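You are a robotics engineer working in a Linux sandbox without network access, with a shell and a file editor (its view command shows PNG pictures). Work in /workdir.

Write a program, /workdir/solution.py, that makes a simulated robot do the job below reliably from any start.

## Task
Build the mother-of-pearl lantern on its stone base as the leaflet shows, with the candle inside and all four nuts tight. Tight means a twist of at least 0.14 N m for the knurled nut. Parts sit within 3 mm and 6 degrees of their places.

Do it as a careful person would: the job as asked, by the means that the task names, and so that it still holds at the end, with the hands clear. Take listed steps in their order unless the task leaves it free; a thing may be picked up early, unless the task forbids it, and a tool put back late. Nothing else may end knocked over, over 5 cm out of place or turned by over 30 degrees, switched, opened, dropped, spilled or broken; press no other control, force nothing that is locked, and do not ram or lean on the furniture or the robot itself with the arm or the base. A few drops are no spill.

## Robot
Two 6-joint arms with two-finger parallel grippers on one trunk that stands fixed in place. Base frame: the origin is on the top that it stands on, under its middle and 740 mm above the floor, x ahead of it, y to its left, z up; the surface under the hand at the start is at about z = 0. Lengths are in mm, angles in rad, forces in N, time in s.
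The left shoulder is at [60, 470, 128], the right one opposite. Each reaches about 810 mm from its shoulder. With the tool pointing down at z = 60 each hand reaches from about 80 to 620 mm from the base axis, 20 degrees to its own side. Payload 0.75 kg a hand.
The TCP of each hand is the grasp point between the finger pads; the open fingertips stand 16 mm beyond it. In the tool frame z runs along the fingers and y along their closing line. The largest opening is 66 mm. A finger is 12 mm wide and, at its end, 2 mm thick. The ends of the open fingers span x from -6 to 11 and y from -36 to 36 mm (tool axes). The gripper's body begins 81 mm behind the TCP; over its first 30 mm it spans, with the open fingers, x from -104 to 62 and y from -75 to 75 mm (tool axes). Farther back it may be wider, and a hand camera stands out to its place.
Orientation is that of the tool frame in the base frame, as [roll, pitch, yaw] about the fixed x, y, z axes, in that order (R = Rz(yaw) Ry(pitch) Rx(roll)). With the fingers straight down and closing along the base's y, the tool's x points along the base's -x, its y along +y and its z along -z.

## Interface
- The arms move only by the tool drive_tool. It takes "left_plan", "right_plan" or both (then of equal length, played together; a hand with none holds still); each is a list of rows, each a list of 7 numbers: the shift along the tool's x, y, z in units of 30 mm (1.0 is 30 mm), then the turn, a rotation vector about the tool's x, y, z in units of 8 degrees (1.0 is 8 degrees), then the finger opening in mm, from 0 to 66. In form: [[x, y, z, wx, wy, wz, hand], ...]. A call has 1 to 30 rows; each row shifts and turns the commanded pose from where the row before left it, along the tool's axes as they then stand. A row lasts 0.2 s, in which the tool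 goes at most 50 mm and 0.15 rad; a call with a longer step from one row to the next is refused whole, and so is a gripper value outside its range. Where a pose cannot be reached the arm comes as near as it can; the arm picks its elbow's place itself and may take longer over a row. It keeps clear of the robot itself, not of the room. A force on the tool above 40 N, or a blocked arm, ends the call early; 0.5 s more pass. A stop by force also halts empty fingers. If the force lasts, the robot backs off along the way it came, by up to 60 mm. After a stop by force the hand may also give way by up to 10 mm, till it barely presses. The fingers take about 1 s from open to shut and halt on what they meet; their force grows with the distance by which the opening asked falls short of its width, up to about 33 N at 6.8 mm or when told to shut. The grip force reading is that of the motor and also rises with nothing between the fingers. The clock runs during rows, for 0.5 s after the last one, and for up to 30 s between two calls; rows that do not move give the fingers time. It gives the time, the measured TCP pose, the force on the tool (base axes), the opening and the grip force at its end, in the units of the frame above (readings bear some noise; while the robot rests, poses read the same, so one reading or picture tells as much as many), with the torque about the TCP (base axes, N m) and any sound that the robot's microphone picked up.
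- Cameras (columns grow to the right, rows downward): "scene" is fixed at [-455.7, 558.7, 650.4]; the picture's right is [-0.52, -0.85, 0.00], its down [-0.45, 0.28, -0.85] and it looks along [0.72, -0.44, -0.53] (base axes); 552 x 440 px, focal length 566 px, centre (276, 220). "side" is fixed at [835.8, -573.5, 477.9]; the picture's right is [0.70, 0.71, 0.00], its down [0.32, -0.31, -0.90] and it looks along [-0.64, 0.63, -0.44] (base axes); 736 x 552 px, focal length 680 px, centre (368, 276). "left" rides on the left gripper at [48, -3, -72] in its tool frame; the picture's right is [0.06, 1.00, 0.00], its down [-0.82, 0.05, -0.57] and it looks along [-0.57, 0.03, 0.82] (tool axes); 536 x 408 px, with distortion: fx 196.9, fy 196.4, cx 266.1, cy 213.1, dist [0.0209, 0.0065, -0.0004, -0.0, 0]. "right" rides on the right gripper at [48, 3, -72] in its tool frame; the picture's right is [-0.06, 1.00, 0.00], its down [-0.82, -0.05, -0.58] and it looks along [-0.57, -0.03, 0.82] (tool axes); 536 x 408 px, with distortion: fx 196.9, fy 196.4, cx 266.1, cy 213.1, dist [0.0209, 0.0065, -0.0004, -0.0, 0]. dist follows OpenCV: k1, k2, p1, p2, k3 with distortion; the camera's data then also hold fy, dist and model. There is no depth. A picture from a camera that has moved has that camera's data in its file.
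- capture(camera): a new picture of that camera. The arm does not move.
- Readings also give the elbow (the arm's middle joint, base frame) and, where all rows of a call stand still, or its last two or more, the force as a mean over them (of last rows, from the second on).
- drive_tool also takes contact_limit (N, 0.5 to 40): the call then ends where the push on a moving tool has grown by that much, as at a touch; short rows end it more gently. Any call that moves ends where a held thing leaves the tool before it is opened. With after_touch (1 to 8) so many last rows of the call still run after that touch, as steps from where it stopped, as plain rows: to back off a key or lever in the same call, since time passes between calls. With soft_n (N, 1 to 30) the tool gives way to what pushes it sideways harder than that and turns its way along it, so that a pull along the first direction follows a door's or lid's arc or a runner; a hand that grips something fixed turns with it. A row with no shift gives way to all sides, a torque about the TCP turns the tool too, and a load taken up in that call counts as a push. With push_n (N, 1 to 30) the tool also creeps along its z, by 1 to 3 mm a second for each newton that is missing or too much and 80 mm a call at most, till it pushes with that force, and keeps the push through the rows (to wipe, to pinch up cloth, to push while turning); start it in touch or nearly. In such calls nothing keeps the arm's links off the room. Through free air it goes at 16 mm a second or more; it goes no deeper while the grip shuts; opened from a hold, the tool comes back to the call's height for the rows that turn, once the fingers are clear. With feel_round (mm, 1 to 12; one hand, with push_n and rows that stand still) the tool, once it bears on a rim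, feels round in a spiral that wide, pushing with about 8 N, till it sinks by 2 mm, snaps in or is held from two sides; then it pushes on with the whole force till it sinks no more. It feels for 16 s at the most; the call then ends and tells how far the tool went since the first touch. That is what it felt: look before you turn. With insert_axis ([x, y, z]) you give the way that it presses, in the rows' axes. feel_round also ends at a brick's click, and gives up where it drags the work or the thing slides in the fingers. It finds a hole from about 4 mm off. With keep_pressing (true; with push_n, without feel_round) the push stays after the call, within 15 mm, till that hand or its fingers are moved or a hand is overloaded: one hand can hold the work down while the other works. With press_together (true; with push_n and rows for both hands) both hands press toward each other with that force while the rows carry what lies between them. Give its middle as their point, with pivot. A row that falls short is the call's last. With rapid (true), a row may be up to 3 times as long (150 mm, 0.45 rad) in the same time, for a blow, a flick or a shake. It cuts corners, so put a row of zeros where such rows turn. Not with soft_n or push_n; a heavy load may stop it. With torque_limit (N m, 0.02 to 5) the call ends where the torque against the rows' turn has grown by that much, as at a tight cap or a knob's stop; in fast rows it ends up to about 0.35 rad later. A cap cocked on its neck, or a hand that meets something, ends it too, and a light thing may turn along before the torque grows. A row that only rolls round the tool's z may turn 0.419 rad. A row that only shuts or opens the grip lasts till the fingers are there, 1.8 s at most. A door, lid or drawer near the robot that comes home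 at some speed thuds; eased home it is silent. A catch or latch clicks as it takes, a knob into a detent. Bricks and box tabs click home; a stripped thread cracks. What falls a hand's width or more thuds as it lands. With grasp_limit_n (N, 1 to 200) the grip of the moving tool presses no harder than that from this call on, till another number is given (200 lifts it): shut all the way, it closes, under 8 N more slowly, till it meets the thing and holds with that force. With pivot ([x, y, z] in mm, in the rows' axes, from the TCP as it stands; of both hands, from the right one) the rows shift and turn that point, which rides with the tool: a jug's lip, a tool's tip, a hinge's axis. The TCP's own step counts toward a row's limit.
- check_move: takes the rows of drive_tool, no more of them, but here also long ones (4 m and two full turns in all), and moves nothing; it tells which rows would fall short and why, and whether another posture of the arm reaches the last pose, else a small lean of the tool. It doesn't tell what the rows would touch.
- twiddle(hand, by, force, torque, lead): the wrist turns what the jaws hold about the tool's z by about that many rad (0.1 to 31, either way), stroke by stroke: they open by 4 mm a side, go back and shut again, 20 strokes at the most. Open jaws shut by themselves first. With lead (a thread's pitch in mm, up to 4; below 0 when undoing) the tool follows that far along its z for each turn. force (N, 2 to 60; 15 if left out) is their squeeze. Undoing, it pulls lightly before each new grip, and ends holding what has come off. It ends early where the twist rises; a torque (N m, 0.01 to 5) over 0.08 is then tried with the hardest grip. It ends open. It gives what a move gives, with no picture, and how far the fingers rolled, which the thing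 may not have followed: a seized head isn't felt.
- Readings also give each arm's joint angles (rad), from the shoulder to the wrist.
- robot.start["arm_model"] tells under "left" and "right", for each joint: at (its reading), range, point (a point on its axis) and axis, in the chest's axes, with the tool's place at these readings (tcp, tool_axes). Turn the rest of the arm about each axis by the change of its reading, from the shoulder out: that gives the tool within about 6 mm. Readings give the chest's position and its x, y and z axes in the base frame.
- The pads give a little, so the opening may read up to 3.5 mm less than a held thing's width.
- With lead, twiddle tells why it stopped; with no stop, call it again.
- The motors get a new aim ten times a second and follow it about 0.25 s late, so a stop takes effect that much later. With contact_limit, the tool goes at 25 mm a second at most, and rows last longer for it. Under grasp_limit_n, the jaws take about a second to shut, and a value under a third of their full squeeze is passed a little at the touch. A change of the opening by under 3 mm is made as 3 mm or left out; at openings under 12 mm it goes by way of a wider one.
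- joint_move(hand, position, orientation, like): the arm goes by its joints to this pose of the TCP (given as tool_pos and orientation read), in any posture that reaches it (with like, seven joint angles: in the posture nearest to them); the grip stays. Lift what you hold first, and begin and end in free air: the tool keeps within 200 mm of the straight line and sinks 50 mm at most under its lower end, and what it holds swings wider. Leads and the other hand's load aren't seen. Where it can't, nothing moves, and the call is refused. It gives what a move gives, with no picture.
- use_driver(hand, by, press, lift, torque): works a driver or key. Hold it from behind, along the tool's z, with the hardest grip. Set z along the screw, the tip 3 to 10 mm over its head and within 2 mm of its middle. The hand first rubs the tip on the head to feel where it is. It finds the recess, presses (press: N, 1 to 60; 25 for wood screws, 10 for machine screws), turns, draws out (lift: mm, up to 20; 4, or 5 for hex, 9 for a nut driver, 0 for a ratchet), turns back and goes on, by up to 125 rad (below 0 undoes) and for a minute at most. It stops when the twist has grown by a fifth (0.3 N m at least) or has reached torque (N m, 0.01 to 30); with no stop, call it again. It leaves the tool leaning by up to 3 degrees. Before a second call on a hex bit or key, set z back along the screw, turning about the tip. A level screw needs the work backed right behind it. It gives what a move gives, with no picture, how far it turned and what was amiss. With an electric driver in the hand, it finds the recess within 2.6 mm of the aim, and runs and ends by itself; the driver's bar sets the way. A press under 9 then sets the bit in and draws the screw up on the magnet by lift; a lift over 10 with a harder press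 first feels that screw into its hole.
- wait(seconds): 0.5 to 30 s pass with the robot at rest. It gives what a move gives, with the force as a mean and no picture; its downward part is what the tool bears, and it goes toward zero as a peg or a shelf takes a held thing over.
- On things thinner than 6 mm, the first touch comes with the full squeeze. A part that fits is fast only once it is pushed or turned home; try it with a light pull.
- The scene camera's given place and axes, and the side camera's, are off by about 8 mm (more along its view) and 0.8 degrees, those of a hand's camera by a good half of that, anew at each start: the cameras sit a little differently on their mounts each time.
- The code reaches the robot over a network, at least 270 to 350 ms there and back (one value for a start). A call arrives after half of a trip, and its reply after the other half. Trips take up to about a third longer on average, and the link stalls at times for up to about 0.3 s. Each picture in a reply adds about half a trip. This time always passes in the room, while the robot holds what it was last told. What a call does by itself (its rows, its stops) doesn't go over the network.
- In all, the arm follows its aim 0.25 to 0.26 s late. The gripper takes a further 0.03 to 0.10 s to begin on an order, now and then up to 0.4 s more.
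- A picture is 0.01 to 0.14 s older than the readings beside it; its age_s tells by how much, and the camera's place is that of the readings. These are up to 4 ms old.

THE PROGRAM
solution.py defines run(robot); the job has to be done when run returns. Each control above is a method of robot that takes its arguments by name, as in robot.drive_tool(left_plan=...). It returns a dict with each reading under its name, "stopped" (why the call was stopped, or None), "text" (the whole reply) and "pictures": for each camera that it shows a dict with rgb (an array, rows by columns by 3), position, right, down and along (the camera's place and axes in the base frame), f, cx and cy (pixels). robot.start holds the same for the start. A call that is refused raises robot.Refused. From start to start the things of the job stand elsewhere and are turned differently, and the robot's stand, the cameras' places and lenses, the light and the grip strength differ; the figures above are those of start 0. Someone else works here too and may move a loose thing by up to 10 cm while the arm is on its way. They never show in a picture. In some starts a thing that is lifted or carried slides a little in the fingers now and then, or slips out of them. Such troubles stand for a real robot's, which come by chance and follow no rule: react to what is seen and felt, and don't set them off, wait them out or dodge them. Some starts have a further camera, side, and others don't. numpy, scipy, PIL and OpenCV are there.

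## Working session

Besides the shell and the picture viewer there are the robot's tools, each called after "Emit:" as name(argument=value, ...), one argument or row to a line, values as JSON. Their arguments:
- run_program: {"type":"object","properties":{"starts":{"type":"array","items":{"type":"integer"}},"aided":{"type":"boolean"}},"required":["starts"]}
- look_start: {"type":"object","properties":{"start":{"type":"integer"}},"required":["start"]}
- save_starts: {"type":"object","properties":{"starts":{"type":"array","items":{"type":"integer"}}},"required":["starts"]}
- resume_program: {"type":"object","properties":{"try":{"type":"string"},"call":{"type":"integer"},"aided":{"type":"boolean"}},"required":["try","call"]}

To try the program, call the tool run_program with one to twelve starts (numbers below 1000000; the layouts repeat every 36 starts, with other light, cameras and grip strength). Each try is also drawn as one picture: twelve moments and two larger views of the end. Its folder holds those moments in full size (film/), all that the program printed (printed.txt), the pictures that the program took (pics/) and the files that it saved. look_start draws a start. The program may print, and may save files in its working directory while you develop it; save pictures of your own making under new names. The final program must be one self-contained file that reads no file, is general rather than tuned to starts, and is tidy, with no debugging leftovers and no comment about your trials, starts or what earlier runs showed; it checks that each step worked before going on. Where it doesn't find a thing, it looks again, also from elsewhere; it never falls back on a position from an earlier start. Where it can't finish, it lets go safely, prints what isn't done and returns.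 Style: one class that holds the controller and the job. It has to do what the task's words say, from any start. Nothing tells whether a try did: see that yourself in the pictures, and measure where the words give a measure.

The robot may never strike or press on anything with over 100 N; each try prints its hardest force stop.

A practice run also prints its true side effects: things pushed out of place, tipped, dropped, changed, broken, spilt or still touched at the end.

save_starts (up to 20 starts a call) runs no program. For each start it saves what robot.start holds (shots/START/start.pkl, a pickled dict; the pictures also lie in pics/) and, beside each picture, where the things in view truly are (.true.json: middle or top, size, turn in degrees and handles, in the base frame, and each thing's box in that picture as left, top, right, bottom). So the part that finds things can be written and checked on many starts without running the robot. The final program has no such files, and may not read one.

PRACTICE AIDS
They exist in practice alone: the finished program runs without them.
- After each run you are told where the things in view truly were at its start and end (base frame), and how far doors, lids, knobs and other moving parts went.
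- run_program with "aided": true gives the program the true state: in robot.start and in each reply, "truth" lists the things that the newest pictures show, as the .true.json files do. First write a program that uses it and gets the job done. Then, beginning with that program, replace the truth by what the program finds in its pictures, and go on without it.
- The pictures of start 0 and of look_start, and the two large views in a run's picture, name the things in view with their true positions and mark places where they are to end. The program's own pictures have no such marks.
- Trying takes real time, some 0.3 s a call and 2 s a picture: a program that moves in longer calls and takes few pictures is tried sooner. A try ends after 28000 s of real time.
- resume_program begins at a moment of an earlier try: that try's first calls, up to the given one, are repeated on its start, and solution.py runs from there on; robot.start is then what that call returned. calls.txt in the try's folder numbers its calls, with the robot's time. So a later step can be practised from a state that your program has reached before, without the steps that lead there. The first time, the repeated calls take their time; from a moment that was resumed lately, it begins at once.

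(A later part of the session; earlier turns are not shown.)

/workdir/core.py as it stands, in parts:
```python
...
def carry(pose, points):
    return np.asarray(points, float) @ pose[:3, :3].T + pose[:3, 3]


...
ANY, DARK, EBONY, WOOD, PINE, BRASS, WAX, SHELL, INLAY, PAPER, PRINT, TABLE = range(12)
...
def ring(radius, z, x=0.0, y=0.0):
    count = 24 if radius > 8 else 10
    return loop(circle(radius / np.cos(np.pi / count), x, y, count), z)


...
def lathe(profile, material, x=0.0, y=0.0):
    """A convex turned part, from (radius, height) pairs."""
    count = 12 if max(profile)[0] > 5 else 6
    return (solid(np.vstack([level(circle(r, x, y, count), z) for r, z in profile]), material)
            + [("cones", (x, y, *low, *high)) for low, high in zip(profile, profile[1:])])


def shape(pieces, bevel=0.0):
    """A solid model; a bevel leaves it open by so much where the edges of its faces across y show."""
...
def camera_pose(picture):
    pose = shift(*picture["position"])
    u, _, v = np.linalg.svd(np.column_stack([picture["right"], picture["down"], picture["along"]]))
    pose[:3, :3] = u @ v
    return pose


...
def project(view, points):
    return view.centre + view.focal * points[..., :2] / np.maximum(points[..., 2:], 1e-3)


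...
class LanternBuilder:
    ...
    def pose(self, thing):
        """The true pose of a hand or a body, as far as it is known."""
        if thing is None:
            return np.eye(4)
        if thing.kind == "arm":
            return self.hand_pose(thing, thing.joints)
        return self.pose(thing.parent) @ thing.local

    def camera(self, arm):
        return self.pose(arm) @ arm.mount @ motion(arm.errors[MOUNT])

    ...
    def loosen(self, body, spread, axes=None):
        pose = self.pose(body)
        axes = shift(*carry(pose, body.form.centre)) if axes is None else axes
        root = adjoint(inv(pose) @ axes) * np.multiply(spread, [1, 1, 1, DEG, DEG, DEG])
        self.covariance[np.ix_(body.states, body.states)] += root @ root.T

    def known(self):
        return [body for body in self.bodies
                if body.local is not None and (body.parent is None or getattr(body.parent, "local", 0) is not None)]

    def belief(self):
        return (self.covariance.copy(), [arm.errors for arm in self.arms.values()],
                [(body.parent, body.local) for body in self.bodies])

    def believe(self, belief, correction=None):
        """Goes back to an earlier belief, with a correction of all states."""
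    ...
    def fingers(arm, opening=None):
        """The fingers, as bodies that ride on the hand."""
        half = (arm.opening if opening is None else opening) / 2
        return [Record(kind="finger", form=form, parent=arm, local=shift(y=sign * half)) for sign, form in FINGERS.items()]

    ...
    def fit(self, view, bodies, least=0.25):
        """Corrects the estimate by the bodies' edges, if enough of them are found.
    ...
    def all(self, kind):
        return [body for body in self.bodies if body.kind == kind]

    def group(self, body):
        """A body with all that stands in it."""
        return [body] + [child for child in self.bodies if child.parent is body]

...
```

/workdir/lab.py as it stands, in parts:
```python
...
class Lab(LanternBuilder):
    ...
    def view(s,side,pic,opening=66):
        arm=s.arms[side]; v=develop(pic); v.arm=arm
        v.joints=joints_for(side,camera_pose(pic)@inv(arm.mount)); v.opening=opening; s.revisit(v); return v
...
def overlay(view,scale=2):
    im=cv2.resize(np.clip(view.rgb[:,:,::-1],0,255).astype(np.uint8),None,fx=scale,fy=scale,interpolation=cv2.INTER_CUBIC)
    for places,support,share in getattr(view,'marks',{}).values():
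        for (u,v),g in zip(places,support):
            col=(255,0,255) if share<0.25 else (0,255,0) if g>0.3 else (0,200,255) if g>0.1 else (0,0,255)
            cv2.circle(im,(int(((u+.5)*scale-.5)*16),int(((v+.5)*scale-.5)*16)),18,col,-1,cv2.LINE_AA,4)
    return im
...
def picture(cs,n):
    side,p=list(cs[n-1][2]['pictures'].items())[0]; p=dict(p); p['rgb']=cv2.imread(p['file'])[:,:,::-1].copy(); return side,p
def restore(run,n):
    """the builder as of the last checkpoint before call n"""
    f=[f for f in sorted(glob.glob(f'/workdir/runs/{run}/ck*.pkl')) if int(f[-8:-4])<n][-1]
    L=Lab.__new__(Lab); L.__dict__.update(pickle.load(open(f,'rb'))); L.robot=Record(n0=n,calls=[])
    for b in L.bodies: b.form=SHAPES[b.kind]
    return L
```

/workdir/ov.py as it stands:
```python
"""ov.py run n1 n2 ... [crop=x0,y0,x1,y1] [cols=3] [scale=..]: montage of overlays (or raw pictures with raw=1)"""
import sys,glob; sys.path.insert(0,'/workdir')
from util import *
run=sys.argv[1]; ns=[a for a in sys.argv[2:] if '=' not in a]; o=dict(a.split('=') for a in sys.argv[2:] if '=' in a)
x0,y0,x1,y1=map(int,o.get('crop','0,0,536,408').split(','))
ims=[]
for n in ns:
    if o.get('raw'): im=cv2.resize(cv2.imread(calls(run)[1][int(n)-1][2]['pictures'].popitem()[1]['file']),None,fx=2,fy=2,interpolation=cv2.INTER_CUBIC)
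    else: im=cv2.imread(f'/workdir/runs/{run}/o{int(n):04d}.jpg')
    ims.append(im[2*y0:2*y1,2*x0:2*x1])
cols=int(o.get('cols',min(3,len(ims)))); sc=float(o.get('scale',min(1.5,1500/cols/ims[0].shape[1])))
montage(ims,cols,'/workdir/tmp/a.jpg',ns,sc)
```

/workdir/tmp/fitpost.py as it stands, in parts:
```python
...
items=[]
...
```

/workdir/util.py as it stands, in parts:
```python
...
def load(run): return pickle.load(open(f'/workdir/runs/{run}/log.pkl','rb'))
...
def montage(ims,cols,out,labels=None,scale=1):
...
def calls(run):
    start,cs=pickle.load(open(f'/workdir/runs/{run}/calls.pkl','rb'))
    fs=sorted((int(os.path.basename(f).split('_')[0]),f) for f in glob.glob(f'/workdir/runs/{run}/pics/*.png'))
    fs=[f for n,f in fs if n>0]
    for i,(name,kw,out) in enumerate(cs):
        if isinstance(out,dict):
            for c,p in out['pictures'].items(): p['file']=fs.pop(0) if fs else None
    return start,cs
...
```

View /workdir/tmp/a.jpg

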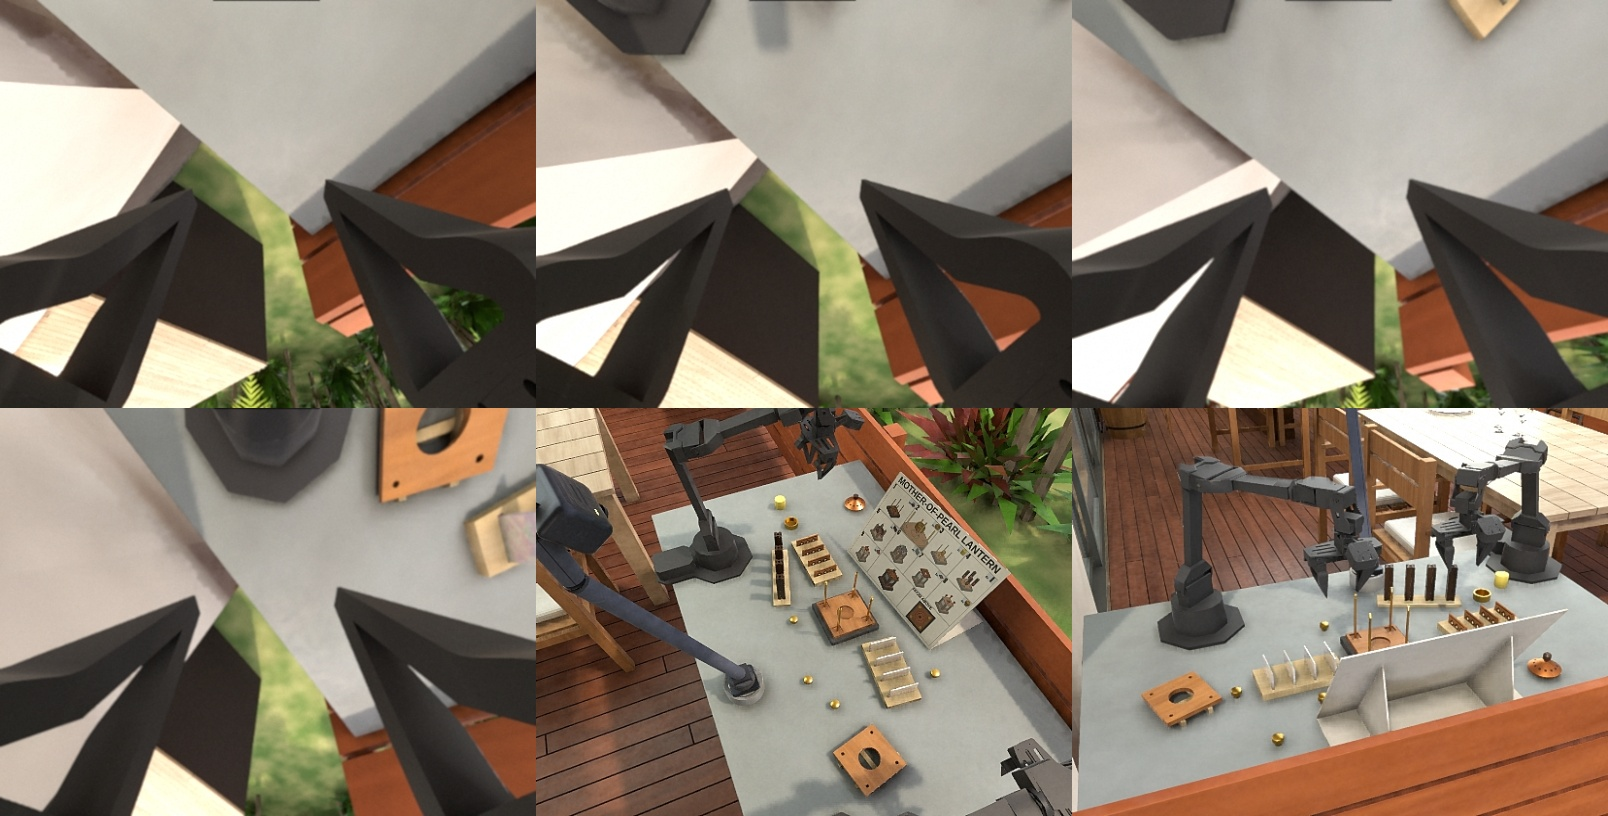

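```bash
cd /workdir; python - <<'E'
from lab import *
st,cs=calls('015_start7')
for n,(name,kw,o) in enumerate(cs,1):
    if name=='twiddle':
        p=cs[n-2][2]; 
        k=n-2
        while cs[k][0]=='capture': k-=1
        p=cs[k][2]
        print(n,'dt %.0f'%(o['time_s']-p['time_s']),p['right_tool_pos'],p['right_joint angles'][-1],'->',o['right_tool_pos'],o['right_joint angles'][-1],o['right_opening'],'|',o['stopped'],'|',[l for l in o['text'].split('\n') if not l.startswith(('left_','right_','chest','time_s'))], {k:v for k,v in o.items() if not k.startswith(('left_','right_','chest','time_s','text','pictures','stopped'))})
E
python ov.py 015_start7 946 948 951 956 958 963 crop=168,60,368,280 cols=6; cp tmp/a.jpg tmp/b.jpg;  python ov.py 015_start7 946 948 951 956 958 963 crop=168,60,368,280 cols=6 raw=1; python -c "
import cv2,numpy as np
cv2.imwrite('tmp/a.jpg',np.vstack([cv2.imread('tmp/a.jpg'),cv2.imread('tmp/b.jpg')]))"
```

```text
959 dt 31 [373.5, -55.5, 172.6] -0.339 -> [372.8, -57.7, 172.2] 3.058 20.7 | the arm has no room for the strokes | ['fingers rolled: 3.019', 'strokes: 5', 'stopped: the arm has no room for the strokes'] {'fingers rolled': 3.019, 'strokes': 5}
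983 dt 69 [284.8, -144.6, 170.5] 0.222 -> [284.1, -144.6, 165.0] 2.679 65.9 | None | ['fingers rolled: 3.735', 'strokes: 5'] {'fingers rolled': 3.735, 'strokes': 5}
984 dt 64 [284.1, -144.6, 165.0] 2.679 -> [281.8, -144.9, 162.1] 2.876 65.9 | None | ['fingers rolled: 2.217', 'strokes: 3'] {'fingers rolled': 2.217, 'strokes': 3}
985 dt 35 [281.8, -144.9, 162.1] 2.876 -> [284.4, -145.2, 164.9] 3.06 19.2 | the arm has no room for the strokes | ['fingers rolled: 1.1', 'strokes: 4', 'stopped: the arm has no room for the strokes'] {'fingers rolled': 1.1, 'strokes': 4}
1005 dt 28 [372.9, -144.5, 170.3] 0.061 -> [371.4, -146.6, 174.4] 3.06 20.7 | the arm has no room for the strokes | ['fingers rolled: 2.67', 'strokes: 5', 'stopped: the arm has no room for the strokes'] {'fingers rolled': 2.67, 'strokes': 5}
1032 dt 38 [285.1, -55.3, 170.5] -0.195 -> [283.6, -61.4, 178.7] 2.852 20.7 | the arm has no room for the strokes | ['fingers rolled: 2.845', 'strokes: 5', 'stopped: the arm has no room for the strokes'] {'fingers rolled': 2.845, 'strokes': 5}
```

View /workdir/tmp/a.jpg

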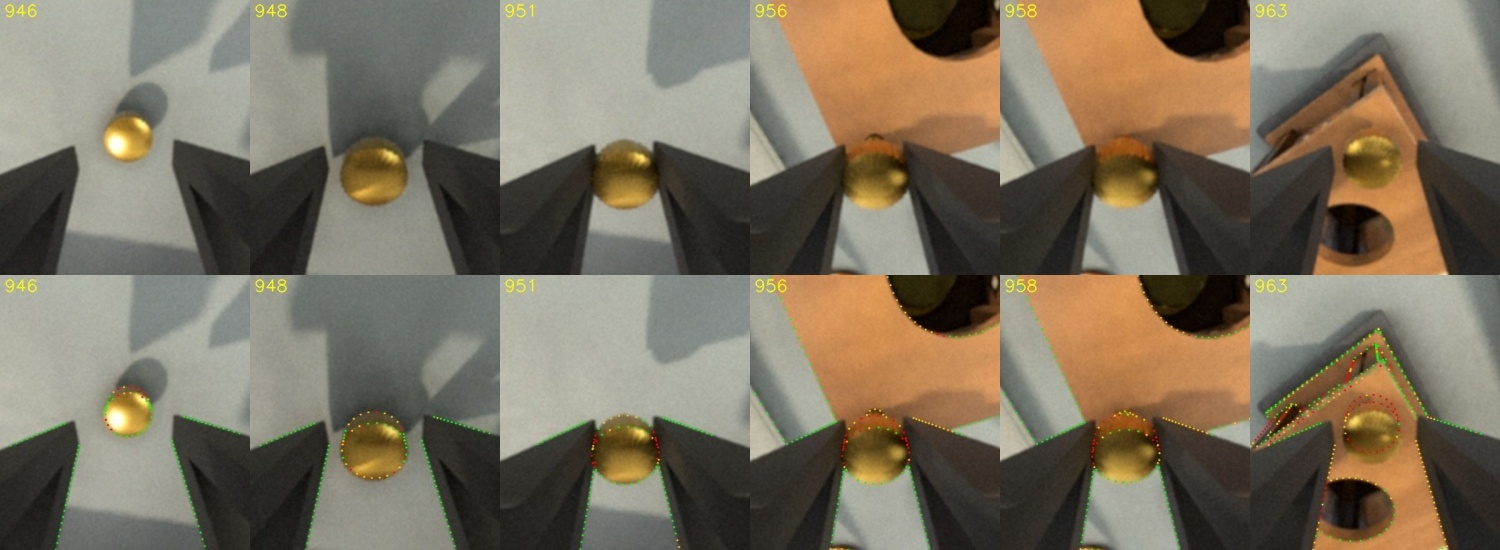

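```bash
cd /workdir; grep -l -i "nut" shots/*/pics/*.true.json | head -3; python - <<'E'
import json,glob
seen={}
for f in glob.glob('shots/*/pics/*.true.json')+glob.glob('runs/*/pics/*.true.json'):
    d=json.load(open(f))
    for t in d['things']: seen.setdefault(t['name'],t)
for k,t in seen.items(): print(t)
print([k for k in d if k!='things'])
E
cat tmp/fitpost.py | head -60; python - <<'E'
import cv2,numpy as np
a=cv2.imread('runs/014_start2/pics/318_right.png')
c=[a[0:80,120:200],a[55:135,258:338]]
cv2.imwrite('tmp/a.jpg',np.hstack([cv2.resize(x[::-1,::-1],None,fx=7,fy=7,interpolation=cv2.INTER_CUBIC) for x in c]))
E
```

```text
{'name': 'candle cup', 'centre': [48.0, 279.0, 10.0], 'size': [46.0, 46.0, 20.0], 'yaw': 143.0, 'tilt': 0, 'foot_top_z': [0.0, 20.0], 'box': [323, 410, 354, 438]}
{'name': 'pillar candle', 'centre': [99.0, 151.0, 20.0], 'size': [36.0, 36.0, 40.0], 'yaw': -115.0, 'tilt': 0, 'foot_top_z': [0.0, 40.0], 'box': [374, 363, 396, 394]}
{'name': 'corner post', 'centre': [256.0, 265.0, 64.0], 'size': [22.0, 22.0, 104.0], 'yaw': -86.0, 'tilt': 0, 'foot_top_z': [12.0, 116.0], 'box': [265, 307, 286, 369]}
{'name': 'carved panel', 'centre': [377.0, 165.0, 25.0], 'size': [72.0, 4.0, 40.0], 'yaw': 4.0, 'tilt': 0, 'foot_top_z': [5.0, 45.0], 'box': [278, 303, 292, 324]}
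{'name': 'shell pane', 'centre': [380.0, -276.0, 34.0], 'size': [72.0, 4.0, 58.0], 'yaw': 6.0, 'tilt': 0, 'foot_top_z': [5.0, 63.0], 'box': [446, 246, 473, 274]}
{'name': 'top frame', 'centre': [337.0, -540.0, 19.0], 'size': [120.0, 120.0, 10.0], 'yaw': -95.0, 'tilt': 0, 'foot_top_z': [14.0, 24.0], 'box': [517, 236, 590, 264]}
{'name': 'copper cowl', 'centre': [502.0, 362.0, 26.0], 'size': [72.0, 72.0, 51.0], 'yaw': -140.0, 'tilt': 0, 'foot_top_z': [0.0, 51.0], 'box': [147, 309, 186, 340]}
['time_s']
import sys; sys.path.insert(0,'/workdir')
from lab import *
import re
items=[]
for run in ('013_start0','013_start1','013_start2','013_start7'):
    st,cs=calls(run); txt=open(f'runs/{run}/printed.txt').read()
    for m in list(re.finditer(r'(\d+) LEAVE panel .* seat \d',txt))[:3]:
        n0=int(m.group(1)); n=[i+1 for i,c in enumerate(cs) if c[0]=='capture' and i+1>n0][1]
        L=restore(run,n); side,p=picture(cs,n); v=L.view(side,p,3); items.append((L,v,L.belief()))
print([ [round(b.local[2,3],1) for b in L.all('post')] for L,v,_ in items])
def post(h,g,d,hole,w=11):
    side = level([[h,-h],[h,-g],[d,-g],[d,g],[h,g]],0)
    grooved = np.vstack([carry(spin(2,k*np.pi/2),side)[:,:2] for k in range(4)])
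    sq=rectangle(2*w,2*w)
    return shape(prism(rectangle(2*h,2*h),0,104,EBONY)+loop(grooved,104)+(ring(hole,104) if hole else [])+lines(level(sq,0),level(sq,104)))
def score(**k):
    f=post(**k); out=[]
    for L,v,bel in items:
        L.believe(bel)
        for b in L.all('post'):
            b.form=f; b.local=b.local.copy(); b.local[2,3]=31; L.covariance[b.states[2],:]=0; L.covariance[:,b.states[2]]=0
        L.fit(v,L.fingers(v.arm)); L.fit(v,L.group(L.base)); 
        out.append([np.mean([b.share for b in L.all('post') if b.share is not None]),L.base.share])
    return np.mean(out,0).round(3)
np.set_printoptions(precision=3)
best=dict(h=11,g=3.5,d=7,hole=3.6,w=11)
for key,vals in (('h',(11,10.7,10.4,10.1,9.8)),('g',(3.8,3.5,3.2,2.9)),('d',(6.4,6.7,7,7.3)),('hole',(3.6,3.9,4.2,0)),('w',(11,10.7,10.4,10.1))):
    r=[(score(**{**best,key:x}),x) for x in vals]; print(key,[(x,s) for s,x in r],flush=True)
    best[key]=max(r,key=lambda t:t[0][0])[1]
print(best)
```

View /workdir/tmp/a.jpg

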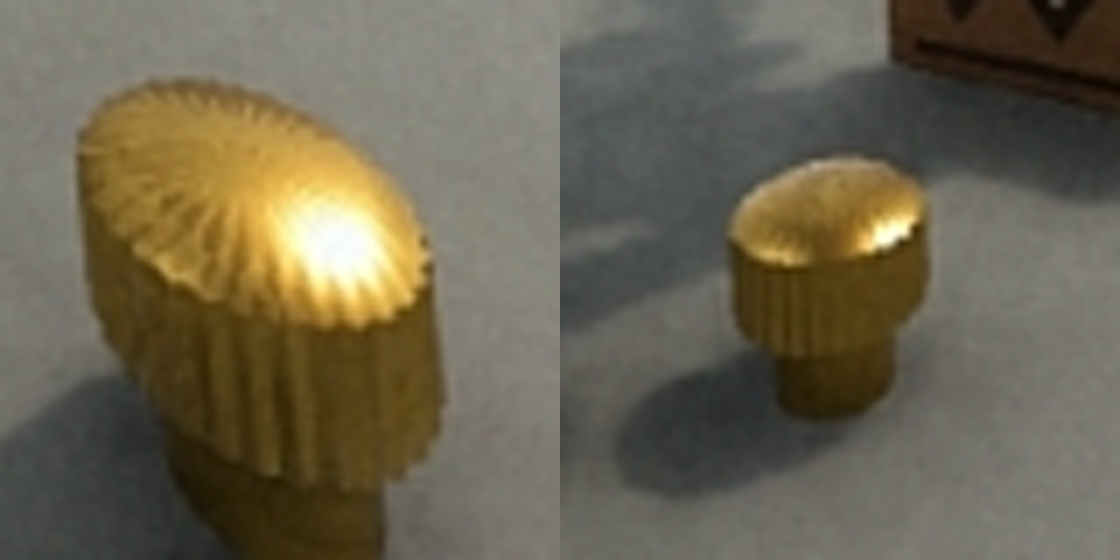

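```bash
cd /workdir; cat > tmp/fitnut.py <<'E'
import sys; sys.path.insert(0,'/workdir')
from lab import *
import re
def collect(kind,runs,maxd,limit):
    items=[]
    for run in runs:
        st,cs=calls(run); got=0
        cks=[int(f[-8:-4]) for f in sorted(glob.glob(f'runs/{run}/ck*.pkl'))]
        for n,c in enumerate(cs,1):
            if c[0]!='capture' or n<=cks[0]: continue
            side=c[1]['camera']; pos=np.array(c[2]['pictures'][side]['position'])
            if n-1 in cks or not items or items[-1][0]!=run or True:
                ck=max(k for k in cks if k<n)
                if (run,ck)!=getattr(collect,'key',None): collect.L=restore(run,n); collect.key=(run,ck)
            L=collect.L
            near=[b for b in L.all(kind) if b.parent is None and b.local is not None and norm(b.local[:3,3]-pos)<maxd]
            if not near: continue
            cam=inv(camera_pose(c[2]['pictures'][side])); q=carry(cam,near[0].local[:3,3])
            if q[2]<30 or abs(q[0]/q[2])>1.1 or not -0.9<q[1]/q[2]<0.05: continue
            if c[2][side+'_opening']<near[0].form.radius*1.6 and norm(q)<110: continue
            items.append((run,n,near[0].name,norm(q),np.degrees(np.arcsin((pos[2]-10)/norm(q)))))
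    return items
def load_items(items):
    out=[]
    for run,n,name,d,el in items:
        st,cs=calls(run); L=restore(run,n); side,p=picture(cs,n); v=L.view(side,p,cs[n-1][2][side+'_opening'])
        L.fit(v,L.fingers(v.arm)); b=next(b for b in L.bodies if b.name==name)
        for o in L.known():
            if o.parent is None and o.kind!=b.kind: L.fit(v,L.group(o))
        L.loosen(b,[2,2,0,0,0,0]); out.append((L,v,b,L.belief()))
    return out
def descend(make,best,steps,data,rounds=3):
    def score(k):
        f=make(**k); s=[]
        for L,v,b,bel in data:
            L.believe(bel); b.form=f; L.rng=np.random.default_rng(0); s.append(L.fit(v,[b],0) or 0)
        return np.mean(s)
    cur=score(best); print('start %.3f'%cur)
    for r in range(rounds):
        for key in best:
            for sgn in (1,-1):
                while True:
                    k={**best,key:round(best[key]+sgn*steps*0.6**r,2)}; s=score(k)
                    if s<=cur+1e-4: break
                    best,cur=k,s
        print('%.3f'%cur,best,flush=True)
    return best
if __name__=='__main__':
    items=collect('nut',['015_start7','015_start2','015_start10','014_start2'],175,0)
    items.sort(key=lambda t:t[4]); items=items[::max(1,len(items)//26)]
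    print([(int(d),int(e)) for *_,d,e in items])
    data=load_items(items)
    def nut(r,R,z0,z1,h,rd):
        return shape(lathe([(r,0),(r,z0)],BRASS)+lathe([(R,z0),(R,z1),(rd,h)],BRASS)+ring(r,0)+ring(R,z0)+ring(R,z1))
    descend(nut,dict(r=7,R=10.8,z0=8,z1=17,h=19.5,rd=5),0.6,data)
    descend(nut,dict(r=6.5,R=10.8,z0=9,z1=19,h=21.5,rd=5),0.6,data)
E
time python tmp/fitnut.py
```

```text
Traceback (most recent call last):
  File "/workdir/tmp/fitnut.py", line 49, in <module>
    items=collect('nut',['015_start7','015_start2','015_start10','014_start2'],175,0)
  File "/workdir/tmp/fitnut.py", line 20, in collect
    if c[2][side+'_opening']<near[0].form.radius*1.6 and norm(q)<110: continue
       ~~~~^^^^^^^^^^^^^^^^^
KeyError: 'right_opening'

real	0m0.699s
user	0m0.561s
sys	0m0.095s
```

```bash
cd /workdir; cat >> lab.py <<'E'
def opening_at(cs,n,side):
    for c in cs[:n][::-1]:
        if isinstance(c[2],dict) and side+'_opening' in c[2]: return c[2][side+'_opening']
    return 66.
E
sed -i "s/c\[2\]\[side+'_opening'\]/opening_at(cs,n,side)/; s/cs\[n-1\]\[2\]\[side+'_opening'\]/opening_at(cs,n,side)/" tmp/fitnut.py; time python tmp/fitnut.py
```

```text
[(140, 33), (143, 34), (128, 39), (162, 42), (167, 43), (168, 44), (163, 47), (154, 48), (156, 48), (158, 49), (159, 49), (105, 51), (104, 52), (103, 52), (103, 52), (102, 52), (101, 54), (141, 59), (140, 59), (140, 59), (141, 59), (138, 59), (139, 60), (138, 60), (141, 60), (142, 60), (141, 60), (139, 60), (140, 60), (140, 60), (142, 61), (139, 61), (141, 62)]
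start 0.236
0.301 {'r': 7.6, 'R': 11.4, 'z0': 8, 'z1': 17, 'h': 19.5, 'rd': 5}
0.301 {'r': 7.6, 'R': 11.4, 'z0': 8, 'z1': 17, 'h': 19.5, 'rd': 5}
0.307 {'r': 7.6, 'R': 11.18, 'z0': 7.56, 'z1': 17, 'h': 19.5, 'rd': 5}
start 0.293
0.304 {'r': 6.5, 'R': 10.8, 'z0': 9.6, 'z1': 19, 'h': 21.5, 'rd': 5}
0.317 {'r': 6.86, 'R': 11.16, 'z0': 9.96, 'z1': 18.64, 'h': 21.5, 'rd': 5}
0.318 {'r': 6.86, 'R': 11.16, 'z0': 9.52, 'z1': 18.64, 'h': 21.5, 'rd': 5}
real	0m37.900s
user	0m37.009s
sys	0m0.555s
```

```bash
cd /workdir; cat > tmp/nutv.py <<'E'
import sys; sys.path[:0]=['/workdir','/workdir/tmp']
from fitnut import *
items=collect('nut',['015_start7','015_start2','015_start10','014_start2'],175,0)
items.sort(key=lambda t:t[4]); items=items[::max(1,len(items)//26)]
items=[items[i] for i in (0,2,4,7,11,13,15,18,25,30)]
data=load_items(items)
def nut(r,R,z0,z1,h,rd):
    return shape(lathe([(r,0),(r,z0)],BRASS)+lathe([(R,z0),(R,z1),(rd,h)],BRASS)+ring(r,0)+ring(R,z0)+ring(R,z1))
f=nut(7,11,9.6,18.8,21.6,5); ims=[]; lk=[]
for L,v,b,bel in data:
    b.form=f; v.marks={}; sh=L.fit(v,[b],0); c=project(v,carry(inv(L.camera(v.arm))@L.pose(b),[0,0,12])).round().astype(int)
    im=overlay(v,6); pad=lambda a,s:cv2.copyMakeBorder(a,30*s,30*s,30*s,30*s,0)
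    crop=lambda a,s:pad(a,s)[(c[1]+5)*s:(c[1]+55)*s,(c[0]+5)*s:(c[0]+55)*s]
    im=crop(im,6).copy(); cv2.putText(im,'%.2f'%sh,(5,20),0,0.7,(255,255,255),2); ims.append(im)
    lk.append(cv2.cvtColor(cv2.resize(crop((v.likeness[BRASS]*255).astype(np.uint8),1),(300,300)),cv2.COLOR_GRAY2BGR))
montage(ims[:5]+lk[:5]+ims[5:]+lk[5:],5,'tmp/a.jpg')
E
python tmp/nutv.py
```

```text
Traceback (most recent call last):
  File "/workdir/tmp/nutv.py", line 14, in <module>
    im=crop(im,6).copy(); cv2.putText(im,'%.2f'%sh,(5,20),0,0.7,(255,255,255),2); ims.append(im)
                                         ~~~~~~^~~
TypeError: must be real number, not NoneType
```

```bash
cd /workdir; sed -i "s/'%.2f'%sh/'%.2f'%(sh or 0)/" tmp/nutv.py; python tmp/nutv.py
```

```text
(no output)
```

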